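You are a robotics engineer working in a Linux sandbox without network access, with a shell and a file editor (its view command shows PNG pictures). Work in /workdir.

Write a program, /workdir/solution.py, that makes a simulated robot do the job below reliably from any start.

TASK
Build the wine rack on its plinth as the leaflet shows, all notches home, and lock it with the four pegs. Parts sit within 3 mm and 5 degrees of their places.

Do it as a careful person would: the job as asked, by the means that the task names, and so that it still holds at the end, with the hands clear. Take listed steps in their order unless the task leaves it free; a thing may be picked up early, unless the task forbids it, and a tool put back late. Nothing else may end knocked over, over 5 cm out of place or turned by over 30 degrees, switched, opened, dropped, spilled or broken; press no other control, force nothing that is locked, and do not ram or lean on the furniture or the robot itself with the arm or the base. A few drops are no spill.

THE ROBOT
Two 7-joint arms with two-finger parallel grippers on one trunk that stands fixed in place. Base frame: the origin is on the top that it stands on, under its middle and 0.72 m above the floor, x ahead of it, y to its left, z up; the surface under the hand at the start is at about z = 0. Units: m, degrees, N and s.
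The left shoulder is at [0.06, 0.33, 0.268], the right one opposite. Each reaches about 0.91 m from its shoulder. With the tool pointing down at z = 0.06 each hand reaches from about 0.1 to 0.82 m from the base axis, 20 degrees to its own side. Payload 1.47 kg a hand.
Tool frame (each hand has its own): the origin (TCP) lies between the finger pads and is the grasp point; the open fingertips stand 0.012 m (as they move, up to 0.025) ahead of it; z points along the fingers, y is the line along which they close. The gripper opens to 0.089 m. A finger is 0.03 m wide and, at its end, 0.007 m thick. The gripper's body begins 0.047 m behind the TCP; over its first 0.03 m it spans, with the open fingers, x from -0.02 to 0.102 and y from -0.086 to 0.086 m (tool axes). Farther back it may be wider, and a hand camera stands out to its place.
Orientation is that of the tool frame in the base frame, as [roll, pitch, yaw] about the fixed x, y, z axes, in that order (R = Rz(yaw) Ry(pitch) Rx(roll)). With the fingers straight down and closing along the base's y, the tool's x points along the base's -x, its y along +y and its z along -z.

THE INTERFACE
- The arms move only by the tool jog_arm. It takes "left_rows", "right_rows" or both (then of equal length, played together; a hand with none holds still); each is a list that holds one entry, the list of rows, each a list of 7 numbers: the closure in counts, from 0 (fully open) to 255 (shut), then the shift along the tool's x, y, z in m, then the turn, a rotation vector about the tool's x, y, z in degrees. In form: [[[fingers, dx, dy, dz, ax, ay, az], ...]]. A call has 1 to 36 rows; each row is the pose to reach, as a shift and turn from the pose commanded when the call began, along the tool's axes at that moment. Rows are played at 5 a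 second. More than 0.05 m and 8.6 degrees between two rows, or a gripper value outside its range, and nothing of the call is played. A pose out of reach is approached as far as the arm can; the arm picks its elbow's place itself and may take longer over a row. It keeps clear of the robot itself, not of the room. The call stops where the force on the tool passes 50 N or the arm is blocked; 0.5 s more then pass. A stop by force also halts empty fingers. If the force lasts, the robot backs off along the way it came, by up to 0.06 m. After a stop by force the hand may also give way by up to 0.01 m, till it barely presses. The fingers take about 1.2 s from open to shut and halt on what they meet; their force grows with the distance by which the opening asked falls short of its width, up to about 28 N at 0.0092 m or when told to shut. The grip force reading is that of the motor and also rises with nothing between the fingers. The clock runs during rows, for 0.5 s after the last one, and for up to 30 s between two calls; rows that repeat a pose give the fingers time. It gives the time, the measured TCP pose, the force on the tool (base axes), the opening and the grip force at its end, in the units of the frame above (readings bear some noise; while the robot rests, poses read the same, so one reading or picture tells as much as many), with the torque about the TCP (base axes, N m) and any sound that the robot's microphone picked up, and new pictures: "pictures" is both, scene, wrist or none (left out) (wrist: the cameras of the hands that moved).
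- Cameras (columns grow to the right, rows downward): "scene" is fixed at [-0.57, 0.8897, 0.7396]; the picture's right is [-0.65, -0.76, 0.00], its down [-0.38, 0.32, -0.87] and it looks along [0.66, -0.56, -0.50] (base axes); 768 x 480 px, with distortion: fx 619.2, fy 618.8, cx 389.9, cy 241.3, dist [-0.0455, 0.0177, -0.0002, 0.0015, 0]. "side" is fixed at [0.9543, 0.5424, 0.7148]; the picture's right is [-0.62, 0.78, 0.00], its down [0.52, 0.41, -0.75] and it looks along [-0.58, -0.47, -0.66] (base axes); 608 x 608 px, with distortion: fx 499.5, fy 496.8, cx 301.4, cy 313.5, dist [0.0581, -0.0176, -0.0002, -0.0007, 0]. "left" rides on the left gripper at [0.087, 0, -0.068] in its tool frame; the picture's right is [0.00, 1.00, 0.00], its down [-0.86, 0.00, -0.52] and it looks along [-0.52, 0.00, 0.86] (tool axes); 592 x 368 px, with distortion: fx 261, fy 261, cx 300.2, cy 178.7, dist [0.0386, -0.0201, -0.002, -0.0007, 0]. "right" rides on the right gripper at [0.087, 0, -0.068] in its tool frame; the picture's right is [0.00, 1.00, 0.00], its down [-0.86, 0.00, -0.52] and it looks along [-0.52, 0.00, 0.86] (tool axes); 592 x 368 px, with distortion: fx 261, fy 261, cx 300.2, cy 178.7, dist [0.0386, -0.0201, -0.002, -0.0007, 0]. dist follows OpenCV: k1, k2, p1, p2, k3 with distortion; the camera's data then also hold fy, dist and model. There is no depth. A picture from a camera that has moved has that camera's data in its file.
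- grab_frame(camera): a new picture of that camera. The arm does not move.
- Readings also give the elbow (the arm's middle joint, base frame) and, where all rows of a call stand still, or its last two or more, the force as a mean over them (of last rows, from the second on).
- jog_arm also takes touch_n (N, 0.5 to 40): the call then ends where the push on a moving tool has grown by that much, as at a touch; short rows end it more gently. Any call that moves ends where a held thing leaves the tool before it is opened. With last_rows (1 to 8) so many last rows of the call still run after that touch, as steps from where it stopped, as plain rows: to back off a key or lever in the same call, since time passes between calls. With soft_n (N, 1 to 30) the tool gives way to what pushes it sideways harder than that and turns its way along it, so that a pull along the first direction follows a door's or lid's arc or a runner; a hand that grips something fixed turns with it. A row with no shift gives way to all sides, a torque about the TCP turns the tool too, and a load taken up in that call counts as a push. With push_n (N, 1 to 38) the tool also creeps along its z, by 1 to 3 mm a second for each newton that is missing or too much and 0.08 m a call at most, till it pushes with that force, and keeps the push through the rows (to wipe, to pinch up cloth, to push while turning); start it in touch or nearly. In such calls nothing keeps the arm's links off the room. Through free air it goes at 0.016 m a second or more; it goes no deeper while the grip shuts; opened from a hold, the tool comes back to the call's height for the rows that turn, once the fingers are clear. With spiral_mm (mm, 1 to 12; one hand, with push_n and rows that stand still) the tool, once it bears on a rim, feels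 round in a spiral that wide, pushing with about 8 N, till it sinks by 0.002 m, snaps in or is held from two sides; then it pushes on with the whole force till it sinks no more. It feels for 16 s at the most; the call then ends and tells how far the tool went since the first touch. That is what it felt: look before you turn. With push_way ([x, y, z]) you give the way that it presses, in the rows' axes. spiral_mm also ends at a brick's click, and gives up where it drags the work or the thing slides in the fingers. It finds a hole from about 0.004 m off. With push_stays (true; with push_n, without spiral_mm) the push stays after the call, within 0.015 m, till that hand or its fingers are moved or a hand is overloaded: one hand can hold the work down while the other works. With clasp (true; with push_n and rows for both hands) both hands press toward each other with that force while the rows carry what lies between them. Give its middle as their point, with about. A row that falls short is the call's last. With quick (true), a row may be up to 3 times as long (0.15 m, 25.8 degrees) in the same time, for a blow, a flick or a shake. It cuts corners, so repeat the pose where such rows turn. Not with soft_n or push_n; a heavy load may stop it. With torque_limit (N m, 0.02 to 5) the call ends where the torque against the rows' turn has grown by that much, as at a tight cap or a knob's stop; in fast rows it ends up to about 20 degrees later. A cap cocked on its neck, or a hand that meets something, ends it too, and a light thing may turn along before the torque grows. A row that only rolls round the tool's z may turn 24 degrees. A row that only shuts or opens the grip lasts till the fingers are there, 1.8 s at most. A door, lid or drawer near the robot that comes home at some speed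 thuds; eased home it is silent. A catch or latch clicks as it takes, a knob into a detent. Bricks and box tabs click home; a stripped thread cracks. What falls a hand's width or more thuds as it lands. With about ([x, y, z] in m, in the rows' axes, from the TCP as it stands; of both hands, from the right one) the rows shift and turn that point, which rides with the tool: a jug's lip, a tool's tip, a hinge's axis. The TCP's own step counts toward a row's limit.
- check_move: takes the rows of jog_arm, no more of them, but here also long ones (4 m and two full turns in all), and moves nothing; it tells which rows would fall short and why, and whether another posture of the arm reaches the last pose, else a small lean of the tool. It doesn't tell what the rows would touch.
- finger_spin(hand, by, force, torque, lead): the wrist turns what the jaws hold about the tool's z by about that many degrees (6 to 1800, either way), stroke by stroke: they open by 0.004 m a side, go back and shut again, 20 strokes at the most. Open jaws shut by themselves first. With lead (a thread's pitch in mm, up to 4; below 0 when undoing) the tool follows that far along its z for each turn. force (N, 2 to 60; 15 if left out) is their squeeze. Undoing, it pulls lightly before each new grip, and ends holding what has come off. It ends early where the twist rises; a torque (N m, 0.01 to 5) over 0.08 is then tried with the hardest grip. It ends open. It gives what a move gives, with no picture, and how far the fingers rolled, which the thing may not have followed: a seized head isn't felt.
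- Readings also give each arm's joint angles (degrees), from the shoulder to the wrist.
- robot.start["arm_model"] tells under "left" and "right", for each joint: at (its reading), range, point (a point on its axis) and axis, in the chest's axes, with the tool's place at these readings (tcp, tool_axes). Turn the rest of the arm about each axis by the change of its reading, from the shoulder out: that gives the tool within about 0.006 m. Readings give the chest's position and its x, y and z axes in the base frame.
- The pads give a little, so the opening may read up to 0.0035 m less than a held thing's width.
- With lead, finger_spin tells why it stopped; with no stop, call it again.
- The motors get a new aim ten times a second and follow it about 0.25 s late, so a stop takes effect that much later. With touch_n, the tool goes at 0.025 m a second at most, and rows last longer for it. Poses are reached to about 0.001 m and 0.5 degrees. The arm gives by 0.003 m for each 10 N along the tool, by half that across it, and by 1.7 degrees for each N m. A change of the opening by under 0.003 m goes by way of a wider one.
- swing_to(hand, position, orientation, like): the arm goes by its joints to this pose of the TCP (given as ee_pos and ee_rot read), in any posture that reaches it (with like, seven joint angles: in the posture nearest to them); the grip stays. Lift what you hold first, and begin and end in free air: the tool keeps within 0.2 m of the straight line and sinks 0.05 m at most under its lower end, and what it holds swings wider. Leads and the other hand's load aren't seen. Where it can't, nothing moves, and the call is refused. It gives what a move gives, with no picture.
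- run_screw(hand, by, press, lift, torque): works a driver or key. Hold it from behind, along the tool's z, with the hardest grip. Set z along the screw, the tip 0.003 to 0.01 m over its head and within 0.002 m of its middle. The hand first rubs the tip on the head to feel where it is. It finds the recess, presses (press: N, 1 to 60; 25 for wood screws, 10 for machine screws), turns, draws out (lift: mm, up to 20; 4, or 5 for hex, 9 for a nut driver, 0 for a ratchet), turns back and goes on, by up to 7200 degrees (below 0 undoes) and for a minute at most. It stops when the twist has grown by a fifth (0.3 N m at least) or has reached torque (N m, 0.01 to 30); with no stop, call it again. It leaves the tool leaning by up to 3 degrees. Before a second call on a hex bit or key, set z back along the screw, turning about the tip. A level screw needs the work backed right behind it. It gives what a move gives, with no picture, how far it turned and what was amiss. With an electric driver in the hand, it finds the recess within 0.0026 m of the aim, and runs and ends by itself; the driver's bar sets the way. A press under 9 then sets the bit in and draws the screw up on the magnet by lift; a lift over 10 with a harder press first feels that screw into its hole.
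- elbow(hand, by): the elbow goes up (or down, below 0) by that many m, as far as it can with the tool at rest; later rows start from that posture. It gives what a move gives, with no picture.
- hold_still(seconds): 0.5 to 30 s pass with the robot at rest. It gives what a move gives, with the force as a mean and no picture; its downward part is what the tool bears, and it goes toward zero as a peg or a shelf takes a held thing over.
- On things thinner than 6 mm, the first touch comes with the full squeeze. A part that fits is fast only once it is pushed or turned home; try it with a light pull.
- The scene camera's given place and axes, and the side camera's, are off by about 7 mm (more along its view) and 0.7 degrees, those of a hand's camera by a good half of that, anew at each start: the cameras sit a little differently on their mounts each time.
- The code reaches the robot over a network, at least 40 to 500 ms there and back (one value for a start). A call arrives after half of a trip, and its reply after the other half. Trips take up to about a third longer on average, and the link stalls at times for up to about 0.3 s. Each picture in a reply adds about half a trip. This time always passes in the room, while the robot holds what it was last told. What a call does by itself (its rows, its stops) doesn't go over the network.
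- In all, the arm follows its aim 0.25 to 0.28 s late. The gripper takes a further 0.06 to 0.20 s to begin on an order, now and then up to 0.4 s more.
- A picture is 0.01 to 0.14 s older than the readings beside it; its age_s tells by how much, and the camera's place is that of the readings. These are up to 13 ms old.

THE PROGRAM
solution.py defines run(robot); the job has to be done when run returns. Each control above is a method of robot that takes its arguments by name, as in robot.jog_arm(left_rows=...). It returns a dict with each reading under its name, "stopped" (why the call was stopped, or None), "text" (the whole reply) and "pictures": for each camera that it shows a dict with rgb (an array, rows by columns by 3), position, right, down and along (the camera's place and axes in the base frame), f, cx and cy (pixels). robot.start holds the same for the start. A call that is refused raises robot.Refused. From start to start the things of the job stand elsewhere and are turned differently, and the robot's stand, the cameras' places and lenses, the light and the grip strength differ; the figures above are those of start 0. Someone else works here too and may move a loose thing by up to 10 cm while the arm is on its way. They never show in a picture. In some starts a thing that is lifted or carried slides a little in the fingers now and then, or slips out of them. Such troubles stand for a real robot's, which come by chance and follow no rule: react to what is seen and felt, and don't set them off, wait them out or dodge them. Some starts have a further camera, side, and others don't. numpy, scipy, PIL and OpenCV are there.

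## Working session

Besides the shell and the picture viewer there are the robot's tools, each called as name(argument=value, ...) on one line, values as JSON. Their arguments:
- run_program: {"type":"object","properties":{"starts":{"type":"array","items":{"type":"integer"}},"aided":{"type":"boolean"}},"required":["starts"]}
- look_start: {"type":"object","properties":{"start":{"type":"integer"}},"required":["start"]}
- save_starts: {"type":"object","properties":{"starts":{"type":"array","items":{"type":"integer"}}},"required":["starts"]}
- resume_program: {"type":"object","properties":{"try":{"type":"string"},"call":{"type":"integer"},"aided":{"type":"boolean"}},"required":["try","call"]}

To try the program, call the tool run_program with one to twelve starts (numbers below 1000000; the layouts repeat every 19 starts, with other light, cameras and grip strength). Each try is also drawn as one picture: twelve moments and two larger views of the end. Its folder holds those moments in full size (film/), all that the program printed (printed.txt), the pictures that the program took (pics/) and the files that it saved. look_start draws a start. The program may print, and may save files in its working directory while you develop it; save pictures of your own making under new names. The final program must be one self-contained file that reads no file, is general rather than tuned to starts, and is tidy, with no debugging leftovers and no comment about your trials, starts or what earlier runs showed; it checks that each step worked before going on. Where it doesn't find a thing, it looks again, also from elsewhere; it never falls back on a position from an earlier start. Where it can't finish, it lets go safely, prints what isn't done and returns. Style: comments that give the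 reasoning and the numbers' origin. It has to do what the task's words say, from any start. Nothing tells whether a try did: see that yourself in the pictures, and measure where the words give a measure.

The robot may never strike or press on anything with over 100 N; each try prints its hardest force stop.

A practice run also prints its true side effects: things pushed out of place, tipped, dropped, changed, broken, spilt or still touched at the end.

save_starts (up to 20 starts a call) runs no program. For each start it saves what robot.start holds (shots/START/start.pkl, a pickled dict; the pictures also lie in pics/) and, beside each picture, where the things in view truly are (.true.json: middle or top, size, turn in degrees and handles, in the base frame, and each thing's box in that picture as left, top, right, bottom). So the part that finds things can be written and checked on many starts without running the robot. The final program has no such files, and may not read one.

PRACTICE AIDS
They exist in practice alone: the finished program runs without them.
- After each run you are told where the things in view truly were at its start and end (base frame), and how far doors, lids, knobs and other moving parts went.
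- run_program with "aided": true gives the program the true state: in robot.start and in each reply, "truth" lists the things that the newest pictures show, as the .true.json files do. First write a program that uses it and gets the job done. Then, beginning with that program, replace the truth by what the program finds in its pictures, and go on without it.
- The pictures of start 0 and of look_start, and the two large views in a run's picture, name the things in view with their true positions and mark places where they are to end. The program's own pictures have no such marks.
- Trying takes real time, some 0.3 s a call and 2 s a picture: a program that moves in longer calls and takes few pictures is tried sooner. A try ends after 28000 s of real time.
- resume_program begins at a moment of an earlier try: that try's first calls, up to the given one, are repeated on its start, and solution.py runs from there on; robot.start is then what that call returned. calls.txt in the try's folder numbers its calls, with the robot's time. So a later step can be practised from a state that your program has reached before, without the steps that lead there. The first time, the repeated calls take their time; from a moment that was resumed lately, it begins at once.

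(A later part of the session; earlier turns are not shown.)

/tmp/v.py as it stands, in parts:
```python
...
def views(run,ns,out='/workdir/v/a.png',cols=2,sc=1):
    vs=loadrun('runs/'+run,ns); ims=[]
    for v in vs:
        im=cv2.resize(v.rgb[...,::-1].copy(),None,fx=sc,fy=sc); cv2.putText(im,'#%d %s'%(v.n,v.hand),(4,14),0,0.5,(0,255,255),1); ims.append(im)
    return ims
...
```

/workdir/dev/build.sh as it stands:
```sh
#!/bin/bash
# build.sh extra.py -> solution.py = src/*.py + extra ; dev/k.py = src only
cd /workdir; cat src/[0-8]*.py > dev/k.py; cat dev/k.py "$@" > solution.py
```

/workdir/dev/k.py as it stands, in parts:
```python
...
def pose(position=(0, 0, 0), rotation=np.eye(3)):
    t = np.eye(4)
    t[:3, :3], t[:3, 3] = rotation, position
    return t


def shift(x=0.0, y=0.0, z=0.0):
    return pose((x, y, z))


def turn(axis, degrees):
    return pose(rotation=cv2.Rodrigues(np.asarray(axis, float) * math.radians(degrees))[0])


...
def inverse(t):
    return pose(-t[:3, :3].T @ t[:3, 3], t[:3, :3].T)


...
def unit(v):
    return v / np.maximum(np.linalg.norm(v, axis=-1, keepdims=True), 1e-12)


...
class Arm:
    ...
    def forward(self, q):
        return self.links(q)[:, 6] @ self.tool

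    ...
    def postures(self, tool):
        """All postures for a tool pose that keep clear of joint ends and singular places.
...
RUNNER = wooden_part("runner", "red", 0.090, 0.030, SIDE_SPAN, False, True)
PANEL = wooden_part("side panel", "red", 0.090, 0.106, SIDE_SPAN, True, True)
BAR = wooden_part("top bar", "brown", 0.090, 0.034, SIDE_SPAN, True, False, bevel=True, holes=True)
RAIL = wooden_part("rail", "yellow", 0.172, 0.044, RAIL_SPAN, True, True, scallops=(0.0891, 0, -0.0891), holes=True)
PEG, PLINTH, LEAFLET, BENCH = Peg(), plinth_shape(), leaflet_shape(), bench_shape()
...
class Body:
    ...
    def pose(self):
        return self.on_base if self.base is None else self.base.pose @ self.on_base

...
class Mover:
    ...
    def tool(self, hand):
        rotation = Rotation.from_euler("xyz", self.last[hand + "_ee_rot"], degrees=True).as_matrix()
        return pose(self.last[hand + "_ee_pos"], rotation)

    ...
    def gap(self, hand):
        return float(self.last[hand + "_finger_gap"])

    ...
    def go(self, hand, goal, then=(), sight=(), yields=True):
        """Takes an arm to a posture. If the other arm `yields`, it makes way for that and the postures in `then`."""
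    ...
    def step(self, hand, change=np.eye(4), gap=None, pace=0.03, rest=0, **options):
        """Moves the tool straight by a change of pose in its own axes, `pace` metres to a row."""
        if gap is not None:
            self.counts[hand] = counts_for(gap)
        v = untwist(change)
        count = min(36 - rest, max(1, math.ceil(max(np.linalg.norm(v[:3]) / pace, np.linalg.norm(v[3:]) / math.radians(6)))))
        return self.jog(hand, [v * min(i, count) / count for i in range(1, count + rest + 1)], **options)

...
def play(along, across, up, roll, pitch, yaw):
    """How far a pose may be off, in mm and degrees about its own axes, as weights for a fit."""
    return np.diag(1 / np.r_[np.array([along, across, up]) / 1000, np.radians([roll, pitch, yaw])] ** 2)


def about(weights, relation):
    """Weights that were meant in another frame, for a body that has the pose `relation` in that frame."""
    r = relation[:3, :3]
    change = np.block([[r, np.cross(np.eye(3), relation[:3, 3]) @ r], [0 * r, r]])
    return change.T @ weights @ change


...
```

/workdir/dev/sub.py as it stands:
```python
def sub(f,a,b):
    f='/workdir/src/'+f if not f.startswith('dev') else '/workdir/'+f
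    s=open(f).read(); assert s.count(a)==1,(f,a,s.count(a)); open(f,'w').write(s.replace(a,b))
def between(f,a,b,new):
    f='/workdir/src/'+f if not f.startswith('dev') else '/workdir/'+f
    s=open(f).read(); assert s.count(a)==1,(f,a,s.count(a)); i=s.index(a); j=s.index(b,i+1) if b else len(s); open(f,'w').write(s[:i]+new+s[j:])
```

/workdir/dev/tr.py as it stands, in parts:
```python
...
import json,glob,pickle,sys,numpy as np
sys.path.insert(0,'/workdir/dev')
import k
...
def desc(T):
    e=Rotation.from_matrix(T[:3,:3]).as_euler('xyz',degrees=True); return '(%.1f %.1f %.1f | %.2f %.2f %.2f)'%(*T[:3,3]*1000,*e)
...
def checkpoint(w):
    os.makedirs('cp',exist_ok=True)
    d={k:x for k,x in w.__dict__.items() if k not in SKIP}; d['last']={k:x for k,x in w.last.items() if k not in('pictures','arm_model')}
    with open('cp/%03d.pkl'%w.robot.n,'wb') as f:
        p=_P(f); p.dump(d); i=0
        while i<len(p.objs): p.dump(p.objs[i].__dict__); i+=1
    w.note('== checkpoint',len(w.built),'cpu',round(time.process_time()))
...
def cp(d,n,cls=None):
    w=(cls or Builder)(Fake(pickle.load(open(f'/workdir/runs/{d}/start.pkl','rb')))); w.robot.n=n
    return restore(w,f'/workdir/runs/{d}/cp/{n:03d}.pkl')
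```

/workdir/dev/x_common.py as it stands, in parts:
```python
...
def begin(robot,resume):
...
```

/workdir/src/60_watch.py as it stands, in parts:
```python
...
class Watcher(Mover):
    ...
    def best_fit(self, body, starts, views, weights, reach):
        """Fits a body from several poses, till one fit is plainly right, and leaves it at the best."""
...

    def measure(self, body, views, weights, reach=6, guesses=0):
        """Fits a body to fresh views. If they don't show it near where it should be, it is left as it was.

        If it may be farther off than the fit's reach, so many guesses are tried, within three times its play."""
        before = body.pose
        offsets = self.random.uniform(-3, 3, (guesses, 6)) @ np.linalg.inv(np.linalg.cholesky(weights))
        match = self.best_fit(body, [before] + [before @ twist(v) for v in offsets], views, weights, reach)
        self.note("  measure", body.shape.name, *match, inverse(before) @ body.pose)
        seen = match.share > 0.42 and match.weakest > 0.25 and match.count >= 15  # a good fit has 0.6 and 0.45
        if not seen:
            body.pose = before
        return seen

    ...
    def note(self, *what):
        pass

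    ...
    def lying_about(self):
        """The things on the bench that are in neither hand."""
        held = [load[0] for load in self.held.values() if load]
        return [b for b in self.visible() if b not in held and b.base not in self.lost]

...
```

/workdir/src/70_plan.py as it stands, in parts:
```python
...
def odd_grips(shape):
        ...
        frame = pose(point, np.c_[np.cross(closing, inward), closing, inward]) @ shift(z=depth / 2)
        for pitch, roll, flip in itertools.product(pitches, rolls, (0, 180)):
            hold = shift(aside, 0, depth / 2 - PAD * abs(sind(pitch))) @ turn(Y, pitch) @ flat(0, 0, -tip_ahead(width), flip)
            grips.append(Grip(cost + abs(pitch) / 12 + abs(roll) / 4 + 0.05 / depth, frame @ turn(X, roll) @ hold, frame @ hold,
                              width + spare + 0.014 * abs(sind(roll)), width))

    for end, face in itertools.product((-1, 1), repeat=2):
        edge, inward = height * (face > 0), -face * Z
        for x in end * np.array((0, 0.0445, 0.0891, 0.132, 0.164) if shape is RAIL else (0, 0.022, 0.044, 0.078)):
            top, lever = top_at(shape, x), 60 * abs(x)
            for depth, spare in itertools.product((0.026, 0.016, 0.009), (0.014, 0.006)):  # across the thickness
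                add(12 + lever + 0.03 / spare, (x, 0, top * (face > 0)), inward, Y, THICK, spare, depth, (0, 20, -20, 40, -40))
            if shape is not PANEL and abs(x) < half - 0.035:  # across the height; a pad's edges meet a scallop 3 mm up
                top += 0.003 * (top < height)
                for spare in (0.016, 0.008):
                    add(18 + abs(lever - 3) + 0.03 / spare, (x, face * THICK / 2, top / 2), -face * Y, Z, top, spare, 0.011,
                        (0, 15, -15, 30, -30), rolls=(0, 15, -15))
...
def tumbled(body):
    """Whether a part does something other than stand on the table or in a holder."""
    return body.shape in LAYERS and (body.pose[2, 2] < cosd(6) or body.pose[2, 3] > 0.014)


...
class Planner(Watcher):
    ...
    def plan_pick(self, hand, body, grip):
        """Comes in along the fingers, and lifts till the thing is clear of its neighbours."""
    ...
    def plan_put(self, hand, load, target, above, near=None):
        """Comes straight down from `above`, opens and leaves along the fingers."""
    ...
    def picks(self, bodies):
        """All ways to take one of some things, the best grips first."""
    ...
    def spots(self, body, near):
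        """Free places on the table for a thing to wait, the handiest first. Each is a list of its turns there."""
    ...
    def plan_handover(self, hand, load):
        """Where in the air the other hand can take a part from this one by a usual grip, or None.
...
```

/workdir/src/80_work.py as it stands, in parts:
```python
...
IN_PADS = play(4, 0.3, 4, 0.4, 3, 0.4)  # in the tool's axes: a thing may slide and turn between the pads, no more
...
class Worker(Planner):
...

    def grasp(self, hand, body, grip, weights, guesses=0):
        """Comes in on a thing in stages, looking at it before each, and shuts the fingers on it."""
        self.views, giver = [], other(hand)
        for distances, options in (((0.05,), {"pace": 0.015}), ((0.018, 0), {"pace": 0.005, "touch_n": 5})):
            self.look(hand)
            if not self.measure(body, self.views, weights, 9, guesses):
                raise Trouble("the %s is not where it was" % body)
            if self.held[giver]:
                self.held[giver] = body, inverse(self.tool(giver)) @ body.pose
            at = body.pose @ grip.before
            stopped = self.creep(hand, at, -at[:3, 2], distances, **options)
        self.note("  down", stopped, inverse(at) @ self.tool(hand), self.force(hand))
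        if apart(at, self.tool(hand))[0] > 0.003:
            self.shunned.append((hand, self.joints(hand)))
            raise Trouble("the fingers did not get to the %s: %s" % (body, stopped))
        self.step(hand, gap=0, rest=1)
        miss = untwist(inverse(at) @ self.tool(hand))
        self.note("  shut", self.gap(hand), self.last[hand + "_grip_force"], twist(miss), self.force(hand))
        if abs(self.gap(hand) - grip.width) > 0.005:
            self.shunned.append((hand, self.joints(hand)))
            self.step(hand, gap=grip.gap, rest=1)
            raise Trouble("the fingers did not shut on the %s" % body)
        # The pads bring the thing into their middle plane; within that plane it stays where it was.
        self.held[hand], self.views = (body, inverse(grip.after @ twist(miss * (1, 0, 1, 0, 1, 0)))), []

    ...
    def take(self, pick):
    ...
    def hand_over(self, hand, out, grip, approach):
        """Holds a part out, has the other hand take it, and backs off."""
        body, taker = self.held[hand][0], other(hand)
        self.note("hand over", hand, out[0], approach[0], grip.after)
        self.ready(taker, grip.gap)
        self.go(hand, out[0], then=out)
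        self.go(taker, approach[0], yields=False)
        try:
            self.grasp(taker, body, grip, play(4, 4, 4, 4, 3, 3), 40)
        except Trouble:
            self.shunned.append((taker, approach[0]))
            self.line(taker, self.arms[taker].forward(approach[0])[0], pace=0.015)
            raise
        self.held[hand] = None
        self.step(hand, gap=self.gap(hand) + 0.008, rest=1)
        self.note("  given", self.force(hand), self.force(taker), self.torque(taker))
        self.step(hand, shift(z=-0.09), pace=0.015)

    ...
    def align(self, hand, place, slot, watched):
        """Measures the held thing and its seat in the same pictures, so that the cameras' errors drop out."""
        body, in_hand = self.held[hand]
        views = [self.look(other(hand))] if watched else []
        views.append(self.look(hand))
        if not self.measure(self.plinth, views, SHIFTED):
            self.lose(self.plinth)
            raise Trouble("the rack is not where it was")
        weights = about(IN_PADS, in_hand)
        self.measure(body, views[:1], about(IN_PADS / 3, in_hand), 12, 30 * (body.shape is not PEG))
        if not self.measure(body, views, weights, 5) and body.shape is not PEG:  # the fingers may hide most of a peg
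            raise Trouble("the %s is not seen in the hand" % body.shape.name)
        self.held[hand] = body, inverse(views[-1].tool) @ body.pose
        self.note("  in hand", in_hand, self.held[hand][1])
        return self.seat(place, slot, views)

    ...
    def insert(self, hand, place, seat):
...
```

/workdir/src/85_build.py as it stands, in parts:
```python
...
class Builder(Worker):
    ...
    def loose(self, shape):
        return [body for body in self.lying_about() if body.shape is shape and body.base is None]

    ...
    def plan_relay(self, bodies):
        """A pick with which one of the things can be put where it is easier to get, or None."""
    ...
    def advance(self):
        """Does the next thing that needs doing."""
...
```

```bash
cd /workdir && cat > /tmp/e.py <<'E'
import sys; sys.path.insert(0,'/workdir/dev')
from sub import *
between('60_watch.py','    def measure(self, body','        self.note("  measure"','''    def measure(self, body, views, weights, reach=6, guesses=()):
        """Fits a body to fresh views, from where it should be and from any other guesses at its pose.

        If they don't show it near one of these, it is left as it was."""
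        before = body.pose
        match = self.best_fit(body, [before, *guesses], views, weights, reach)
''')
sub('80_work.py','def grasp(self, hand, body, grip, weights, guesses=0):','def grasp(self, hand, body, grip, weights):')
sub('80_work.py','weights, 9, guesses):','weights, 9, self.sagged(giver)):')
sub('80_work.py','play(4, 4, 4, 4, 3, 3), 40)','play(4, 4, 4, 4, 3, 3))')
sub('80_work.py','self.measure(body, views[:1], about(IN_PADS / 3, in_hand), 12, 30 * (body.shape is not PEG))','self.measure(body, views[:1], weights, 12, self.sagged(hand))')
sub('80_work.py','    def grasp(self','''    def sagged(self, hand):
        """Poses to which a part in a hand may have slid down or swung between the pads."""
        if not self.held[hand] or self.held[hand][0].shape is PEG:
            return []
        body, pads = self.held[hand][0], self.tool(hand) @ shift(z=0.015)
        down = unit(-pads[2, :3] * (1, 0, 1))
        return [pads @ shift(*(down * way)) @ turn(Y, angle) @ inverse(pads) @ body.pose
                for angle in (0, 5, -5, 11, -11, 18, -18) for way in (0, 0.007, 0.014, 0.021, 0.028)][1:]

    def grasp(self''')
E
python3 /tmp/e.py; cat > dev/x_drop.py <<'E'
def let_fall(w,hand):
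    w.note('## DROP',hand,w.held[hand][0].shape.name,w.tool(hand)@w.held[hand][1])
    g=w.gap(hand); w.step(hand,gap=g+0.012,rest=1); w.step(hand,gap=0,rest=1)
    if w.held[hand]:
        w.step(hand,gap=g+0.012,rest=1); w.step(hand,shift(z=-0.04)); w.step(hand,gap=0,rest=1)
E
cat > dev/x_flat.py <<'E'
RESUME=None
def run(robot):
    w=begin(robot,RESUME); s=int(os.path.basename(os.getcwd()).split('start')[1]); rng=np.random.default_rng(s)
    def go_on(until):
        for i in range(14):
            if until(): return True
            checkpoint(w)
            try: w.advance()
            except Trouble as e: print('Setback',e)
    if s%19==10:
        go_on(lambda:len(w.built)>=2)
    for shape in [(PANEL,BAR),(RAIL,PANEL),(BAR,RAIL),(PANEL,RUNNER)][s%4]:
        try:
            pick=next(filter(None,(w.plan_pick(*o) for o in w.picks([b for b in w.loose(shape) if b.pose[2,3]>0.003]))))
            w.take(pick); h,b=pick.hand,pick.body
            def puts():
                for turns in list(itertools.islice(w.spots(b,b.middle),8))[::1]:
                    for t in rng.permutation(turns):
                        for a in (35,-35):
                            yield w.plan_put(h,w.held[h],shift(z=0.04)@t@turn(X,a),0.03)
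            w.go(h,next(filter(None,puts())).postures[2]); let_fall(w,h)
        except Trouble as e: print(e)
        ok=go_on(lambda:not w.lost and not any(w.held.values()) and not any(tumbled(x) for x in w.lying_about() if x.base is None))
        print(shape.name,ok,w.robot.n)
        if not ok: break
    checkpoint(w)
E
dev/build.sh dev/x_common.py dev/x_drop.py dev/x_flat.py
cat > dev/t_lying.py <<'E'
import sys,time; sys.path.insert(0,'/workdir/dev')
from tr import *
w=cp('018_start17',245); w.lost=[]; rng=np.random.default_rng(0)
w.last=dict(w.last)
for shape in (PANEL,BAR,RAIL):
    b=w.loose(shape)[0]; keep=b.pose
    for turns in itertools.islice(w.spots(b,b.middle),3):
        b.pose=turns[rng.integers(len(turns))]@shift(0,shape.high[2]/2,0.007)@turn(X,90); t=time.process_time()
        p=w.plan_relay([b]); print(shape.name,desc(b.pose),p and (p.hand,round(p.grip.cost),desc(p.grip.after)),'%.1f'%(time.process_time()-t))
        if p:
            ho=w.plan_handover(p.hand,(b,inverse(p.grip.after))); print('    ',ho[0][0].round(),desc(ho[1].after),ho[2][-1].round(),desc(w.arms[p.hand].forward(ho[0][0])[0]))
    b.pose=keep
for run,n,T in (('018_start13',182,pose((0.5013,-0.2356,0.0286),Rotation.from_euler('xyz',(-23.47,0.05,0.16),degrees=True).as_matrix())),('018_start17',245,pose((0.3413,0.139,0.0205),Rotation.from_euler('xyz',(31.86,-0.17,-89.89),degrees=True).as_matrix()))):
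    w=cp(run,n); b=w.lost.pop(); b.pose=T; w.bodies.append(b); t=time.process_time()
    P=[p for p in (w.plan_pick(*o) for o in w.picks([b])) if p]; print(len(P),time.process_time()-t)
    for p in P[:8]: print(p.hand,round(p.grip.cost,1),desc(p.grip.before),p.grip.gap)
E
python3 dev/t_lying.py
```

```text
side panel (215.8 -143.7 7.0 | 90.00 0.00 180.00) ('left', 34, '(-81.2 23.8 -10.6 | 0.00 80.00 -90.00)') 6.5
     [  3. -16.   0. 161.  71.  60.  41.] (0.0 0.0 98.1 | 180.00 0.00 0.00) [ 38.   1.   0. 131.  67.  37. -15.] (339.4 146.8 140.0 | 179.99 55.00 89.99)
side panel (122.1 155.1 7.0 | 90.00 0.00 -30.00) None 0.2
side panel (181.5 162.7 7.0 | 90.00 0.00 -120.00) None 1.2
top bar (215.8 -73.7 7.0 | 90.00 0.00 0.00) ('left', 25, '(-44.0 20.5 17.0 | 90.00 0.00 0.00)') 4.2
     [ 11.   4.   0. 142.  49.  63. -53.] (26.2 -0.0 36.0 | 180.00 -24.00 180.00) [ 40.  15.   0. 131.  92.  37. 159.] (356.6 129.6 100.5 | 135.00 -0.00 -30.00)
top bar (87.1 94.5 7.0 | 90.00 0.00 150.00) ('left', 25, '(-44.0 20.5 17.0 | 90.00 0.00 0.00)') 3.3
     [ 11.   4.   0. 142.  49.  63. -53.] (26.2 -0.0 36.0 | 180.00 -24.00 180.00) [ 40.  15.   0. 131.  92.  37. 159.] (356.6 129.6 100.5 | 135.00 -0.00 -30.00)
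top bar (120.8 197.7 7.0 | 90.00 0.00 60.00) ('right', 25, '(-44.0 20.5 17.0 | 90.00 0.00 0.00)') 3.2
     [ 64.  12.   0. 133. -77.  41.  38.] (26.2 -0.0 36.0 | 180.00 -24.00 180.00) [ 11.  23.   0. 116.  32.  83. -85.] (366.0 64.9 100.5 | 135.00 -0.00 90.00)
rail (74.4 -650.8 7.0 | 90.00 0.00 90.00) ('right', 25, '(-44.5 19.5 22.0 | -90.00 0.00 -180.00)') 2.1
     [ 43.  34.   0.  96.  29.  87. -58.] (89.1 0.0 30.1 | 180.00 0.00 0.00) [ 75.   9.   0. 137. -71.  46.  42.] (309.8 66.8 104.0 | -135.00 0.00 90.00)
rail (157.3 -661.7 7.0 | 90.00 0.00 120.00) ('right', 25, '(-44.5 19.5 22.0 | -90.00 0.00 -180.00)') 1.3
     [ 43.  34.   0.  96.  29.  87. -58.] (89.1 0.0 30.1 | 180.00 0.00 0.00) [ 75.   9.   0. 137. -71.  46.  42.] (309.8 66.8 104.0 | -135.00 0.00 90.00)
rail (-5.6 -650.9 7.0 | 90.00 0.00 90.00) ('right', 25, '(-44.5 19.5 22.0 | -90.00 0.00 -180.00)') 1.6
     [ 43.  34.   0.  96.  29.  87. -58.] (89.1 0.0 30.1 | 180.00 0.00 0.00) [ 75.   9.   0. 137. -71.  46.  42.] (309.8 66.8 104.0 | -135.00 0.00 90.00)
290 15.889341173000005
left 19.7 (0.0 0.0 122.1 | 180.00 0.00 180.00) 0.028
left 19.7 (0.0 0.0 122.1 | 180.00 0.00 0.00) 0.028
left 19.7 (0.0 0.0 122.1 | 180.00 0.00 180.00) 0.028
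left 19.7 (0.0 0.0 122.1 | 180.00 0.00 0.00) 0.028
right 19.7 (0.0 0.0 122.1 | 180.00 0.00 180.00) 0.028
right 19.7 (0.0 0.0 122.1 | 180.00 0.00 0.00) 0.028
right 19.7 (0.0 0.0 122.1 | 180.00 0.00 180.00) 0.028
right 19.7 (0.0 0.0 122.1 | 180.00 0.00 0.00) 0.028
163 20.464905336
left 27.9 (89.1 0.0 40.1 | 180.00 0.00 180.00) 0.02
left 27.9 (89.1 0.0 40.1 | 180.00 0.00 0.00) 0.02
right 27.9 (89.1 0.0 40.1 | 180.00 0.00 180.00) 0.02
right 27.9 (89.1 0.0 40.1 | 180.00 0.00 0.00) 0.02
left 28.5 (-44.5 18.9 26.7 | 105.00 0.00 0.00) 0.06362346663143528
left 28.5 (-44.5 18.9 26.7 | -105.00 0.00 180.00) 0.06362346663143528
left 28.5 (44.5 18.9 26.7 | 105.00 0.00 0.00) 0.06362346663143528
left 28.5 (44.5 18.9 26.7 | -105.00 0.00 180.00) 0.06362346663143528
```

```bash
cd /workdir && cat > /tmp/e.py <<'E'
import sys; sys.path.insert(0,'/workdir/dev')
from sub import *
sub('70_plan.py','''        for x in end * np.array((0, 0.0445, 0.0891, 0.132, 0.164) if shape is RAIL else (0, 0.022, 0.044, 0.078)):''','''        for x in end * np.array((0, 0.0445, 0.0891, 0.132, 0.164) if shape is RAIL else (0, 0.022, 0.044, 0.078))[int(end < 0):]:''')
E
python3 /tmp/e.py; dev/build.sh dev/x_common.py dev/x_drop.py dev/x_flat.py
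```

```text
(no output)
```

run_program(starts=[10,0,1,7])

```text
start 10: the program crashed; ended at 415 s after 226 calls; force stops 0; side effects: slot rail3 b is still touched; picture: runs/020_start10/film.png
truly, at the start (base frame, m): rack plinth middle [0.534, -0.142, 0.011], turned 177.0 degrees; notched runner middle [0.171, -0.263, 0.015], turned -1.0 degrees; notched runner middle [0.258, -0.465, 0.021], turned -90.0 degrees; scalloped rail middle [0.224, 0.24, 0.028], turned -90.0 degrees; scalloped rail middle [0.266, 0.24, 0.028], turned -90.0 degrees; side panel middle [0.469, -0.387, 0.059], turned 0.0 degrees; side panel middle [0.469, -0.439, 0.059], turned 0.0 degrees; scalloped rail middle [0.308, 0.24, 0.028], turned -90.0 degrees; scalloped rail middle [0.35, 0.24, 0.028], turned -90.0 degrees; side panel middle [0.469, -0.491, 0.059], turned 0.0 degrees; side panel middle [0.469, -0.543, 0.059], turned 0.0 degrees; scalloped rail middle [0.392, 0.24, 0.028], turned -90.0 degrees; scalloped rail middle [0.434, 0.24, 0.028], turned -90.0 degrees; dark top bar middle [0.3, -0.465, 0.023], turned -90.0 degrees; dark top bar middle [0.342, -0.465, 0.023], turned -90.0 degrees; locking peg middle [0.153, 0.208, 0.007], turned -34.0 degrees
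truly, at the end (base frame, m): rack plinth middle [0.534, -0.142, 0.011], turned 177.0 degrees; notched runner middle [0.682, -0.151, 0.028], turned 87.0 degrees; notched runner middle [0.387, -0.133, 0.028], turned 87.0 degrees; scalloped rail middle [0.224, 0.24, 0.028], turned -90.0 degrees; scalloped rail middle [0.266, 0.24, 0.028], turned -90.0 degrees; side panel middle [0.469, -0.387, 0.059], turned 0.0 degrees; side panel middle [0.469, -0.439, 0.059], turned 0.0 degrees; scalloped rail middle [0.308, 0.24, 0.028], turned -90.0 degrees; scalloped rail middle [0.35, 0.24, 0.028], turned -90.0 degrees; side panel middle [0.469, -0.491, 0.059], turned 0.0 degrees; side panel middle [0.469, -0.543, 0.059], turned 0.0 degrees; scalloped rail middle [0.392, 0.24, 0.028], turned -90.0 degrees; scalloped rail middle [0.432, 0.241, 0.102], turned -90.0 degrees; dark top bar middle [0.217, 0.009, 0.017], turned 0.0 degrees; dark top bar middle [0.342, -0.465, 0.023], turned -90.0 degrees; locking peg middle [0.153, 0.208, 0.007], turned -34.0 degrees
the top bar at (0.146, 0.010, 0.054) slipped out of the right hand
top bar True 216
Traceback (most recent call last):
  File "solution.py", line 2479, in run
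    w.go(h,next(filter(None,puts())).postures[2]); let_fall(w,h)
           ~~~~^^^^^^^^^^^^^^^^^^^^^
StopIteration

start 0: the program ran to its end; ended at 357 s after 185 calls; force stops 0; side effects: none; picture: runs/020_start0/film.png
truly, at the start (base frame, m): rack plinth middle [0.38, -0.03, 0.011], turned -90.0 degrees; notched runner middle [0.057, -0.163, 0.015], turned -91.0 degrees; notched runner middle [0.332, -0.564, 0.015], turned 158.0 degrees; scalloped rail middle [0.18, 0.304, 0.022], turned -89.0 degrees; scalloped rail middle [0.266, 0.34, 0.028], turned -90.0 degrees; side panel middle [0.469, -0.287, 0.059], turned 0.0 degrees; side panel middle [0.469, -0.339, 0.059], turned 0.0 degrees; scalloped rail middle [0.308, 0.34, 0.028], turned -90.0 degrees; scalloped rail middle [0.35, 0.34, 0.028], turned -90.0 degrees; side panel middle [0.469, -0.391, 0.059], turned 0.0 degrees; side panel middle [0.469, -0.443, 0.059], turned 0.0 degrees; scalloped rail middle [0.392, 0.34, 0.028], turned -90.0 degrees; scalloped rail middle [0.434, 0.34, 0.028], turned -90.0 degrees; dark top bar middle [0.3, -0.365, 0.023], turned -90.0 degrees; dark top bar middle [0.342, -0.365, 0.023], turned -90.0 degrees; locking peg middle [0.089, 0.177, 0.007], turned 160.0 degrees
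truly, at the end (base frame, m): rack plinth middle [0.38, -0.03, 0.011], turned -90.0 degrees; notched runner middle [0.057, -0.163, 0.015], turned -91.0 degrees; notched runner middle [0.332, -0.564, 0.015], turned 158.0 degrees; scalloped rail middle [0.18, 0.304, 0.022], turned -89.0 degrees; scalloped rail middle [0.266, 0.34, 0.028], turned -90.0 degrees; side panel middle [0.469, -0.287, 0.059], turned 0.0 degrees; side panel middle [0.469, -0.339, 0.059], turned 0.0 degrees; scalloped rail middle [0.308, 0.34, 0.028], turned -90.0 degrees; scalloped rail middle [0.35, 0.34, 0.028], turned -90.0 degrees; side panel middle [0.468, -0.391, 0.059], turned 0.0 degrees; side panel middle [0.59, -0.068, 0.053], turned -120.0 degrees; scalloped rail middle [0.392, 0.34, 0.028], turned -90.0 degrees; scalloped rail middle [0.434, 0.34, 0.028], turned -90.0 degrees; dark top bar middle [0.295, 0.55, 0.017], turned 180.0 degrees; dark top bar middle [0.342, -0.365, 0.023], turned -90.0 degrees; locking peg middle [0.089, 0.177, 0.007], turned 160.0 degrees
the side panel at (0.591, -0.075, 0.090) slipped out of the right hand
side panel True 116
the top bar at (0.461, -0.521, 0.054) slipped out of the right hand
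top bar True 185

start 1: the program ran to its end; ended at 405 s after 223 calls; force stops 0; side effects: none; picture: runs/020_start1/film.png
truly, at the start (base frame, m): rack plinth middle [0.415, 0.192, 0.011], turned -14.0 degrees; notched runner middle [0.73, 0.398, 0.015], turned 91.0 degrees; notched runner middle [0.545, 0.62, 0.015], turned 173.0 degrees; scalloped rail middle [0.676, -0.24, 0.028], turned 90.0 degrees; scalloped rail middle [0.804, -0.171, 0.022], turned -109.0 degrees; side panel middle [0.431, 0.387, 0.059], turned 180.0 degrees; side panel middle [0.431, 0.439, 0.059], turned 180.0 degrees; scalloped rail middle [0.592, -0.24, 0.028], turned 90.0 degrees; scalloped rail middle [0.55, -0.24, 0.028], turned 90.0 degrees; side panel middle [0.431, 0.491, 0.059], turned 180.0 degrees; side panel middle [0.431, 0.543, 0.059], turned 180.0 degrees; scalloped rail middle [0.508, -0.24, 0.028], turned 90.0 degrees; scalloped rail middle [0.466, -0.24, 0.028], turned 90.0 degrees; dark top bar middle [0.6, 0.465, 0.023], turned 90.0 degrees; dark top bar middle [0.826, 0.239, 0.017], turned -105.0 degrees; locking peg middle [0.393, -0.01, 0.007], turned 137.0 degrees
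truly, at the end (base frame, m): rack plinth middle [0.415, 0.192, 0.011], turned -14.0 degrees; notched runner middle [0.73, 0.398, 0.015], turned 91.0 degrees; notched runner middle [0.545, 0.62, 0.015], turned 173.0 degrees; scalloped rail middle [0.676, -0.24, 0.028], turned 90.0 degrees; scalloped rail middle [0.804, -0.171, 0.022], turned -109.0 degrees; side panel middle [0.684, -0.009, 0.053], turned 0.0 degrees; side panel middle [0.431, 0.439, 0.059], turned 180.0 degrees; scalloped rail middle [0.592, -0.24, 0.028], turned 90.0 degrees; scalloped rail middle [0.55, -0.24, 0.028], turned 90.0 degrees; side panel middle [0.431, 0.491, 0.059], turned 180.0 degrees; side panel middle [0.431, 0.543, 0.059], turned 180.0 degrees; scalloped rail middle [0.508, -0.24, 0.028], turned 90.0 degrees; scalloped rail middle [0.605, -0.449, 0.022], turned 0.0 degrees; dark top bar middle [0.6, 0.465, 0.023], turned 90.0 degrees; dark top bar middle [0.826, 0.239, 0.017], turned -105.0 degrees; locking peg middle [0.393, -0.01, 0.007], turned 137.0 degrees
the rail at (0.404, 0.698, 0.058) slipped out of the left hand
rail True 142
the side panel at (0.273, 0.630, 0.082) slipped out of the left hand
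side panel True 223

start 7: the program ran to its end; ended at 413 s after 218 calls; force stops 0; side effects: none; picture: runs/020_start7/film.png
truly, at the start (base frame, m): rack plinth middle [0.51, 0.142, 0.011], turned 92.0 degrees; notched runner middle [0.73, 0.455, 0.02], turned -177.0 degrees; notched runner middle [0.824, 0.255, 0.015], turned 121.0 degrees; scalloped rail middle [0.676, -0.24, 0.028], turned 90.0 degrees; scalloped rail middle [0.634, -0.24, 0.028], turned 90.0 degrees; side panel middle [0.431, 0.387, 0.059], turned 180.0 degrees; side panel middle [0.431, 0.439, 0.059], turned 180.0 degrees; scalloped rail middle [0.592, -0.24, 0.028], turned 90.0 degrees; scalloped rail middle [0.55, -0.24, 0.028], turned 90.0 degrees; side panel middle [0.431, 0.491, 0.059], turned 180.0 degrees; side panel middle [0.431, 0.543, 0.059], turned 180.0 degrees; scalloped rail middle [0.508, -0.24, 0.028], turned 90.0 degrees; scalloped rail middle [0.466, -0.24, 0.028], turned 90.0 degrees; dark top bar middle [0.6, 0.465, 0.023], turned 90.0 degrees; dark top bar middle [0.649, 0.633, 0.017], turned 177.0 degrees; locking peg middle [0.802, -0.203, 0.007], turned -134.0 degrees
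truly, at the end (base frame, m): rack plinth middle [0.51, 0.142, 0.011], turned 92.0 degrees; notched runner middle [0.515, -0.006, 0.028], turned 2.0 degrees; notched runner middle [0.824, 0.255, 0.015], turned 121.0 degrees; scalloped rail middle [0.676, -0.24, 0.028], turned 90.0 degrees; scalloped rail middle [0.634, -0.24, 0.028], turned 90.0 degrees; side panel middle [0.431, 0.387, 0.059], turned 180.0 degrees; side panel middle [0.431, 0.439, 0.059], turned 180.0 degrees; scalloped rail middle [0.592, -0.24, 0.028], turned 90.0 degrees; scalloped rail middle [0.55, -0.24, 0.028], turned 90.0 degrees; side panel middle [0.431, 0.491, 0.059], turned 180.0 degrees; side panel middle [0.325, 0.07, 0.053], turned 60.0 degrees; scalloped rail middle [0.508, -0.24, 0.028], turned 90.0 degrees; scalloped rail middle [0.466, -0.24, 0.028], turned 90.0 degrees; dark top bar middle [0.6, 0.465, 0.023], turned 90.0 degrees; dark top bar middle [0.649, 0.633, 0.017], turned 177.0 degrees; locking peg middle [0.802, -0.203, 0.007], turned -134.0 degrees
the side panel at (0.277, 0.069, 0.087) slipped out of the left hand
side panel True 135
the runner at (0.252, 0.190, 0.052) slipped out of the left hand
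runner True 218
```

```bash
cd /workdir && wc -l src/*.py && ls && cat dev/build.sh
```

```text
    93 src/10_math.py
    92 src/20_kin.py
   209 src/30_shapes.py
   387 src/40_motion.py
   334 src/50_sight.py
   205 src/55_find.py
   325 src/60_watch.py
   341 src/70_plan.py
   252 src/80_work.py
   144 src/85_build.py
  2382 total
dev
dumptruth.py
pics
runs
shots
solution.py
src
src_018
start0
v
#!/bin/bash
# build.sh extra.py -> solution.py = src/*.py + extra ; dev/k.py = src only
cd /workdir; cat src/[0-8]*.py > dev/k.py; cat dev/k.py "$@" > solution.py
```

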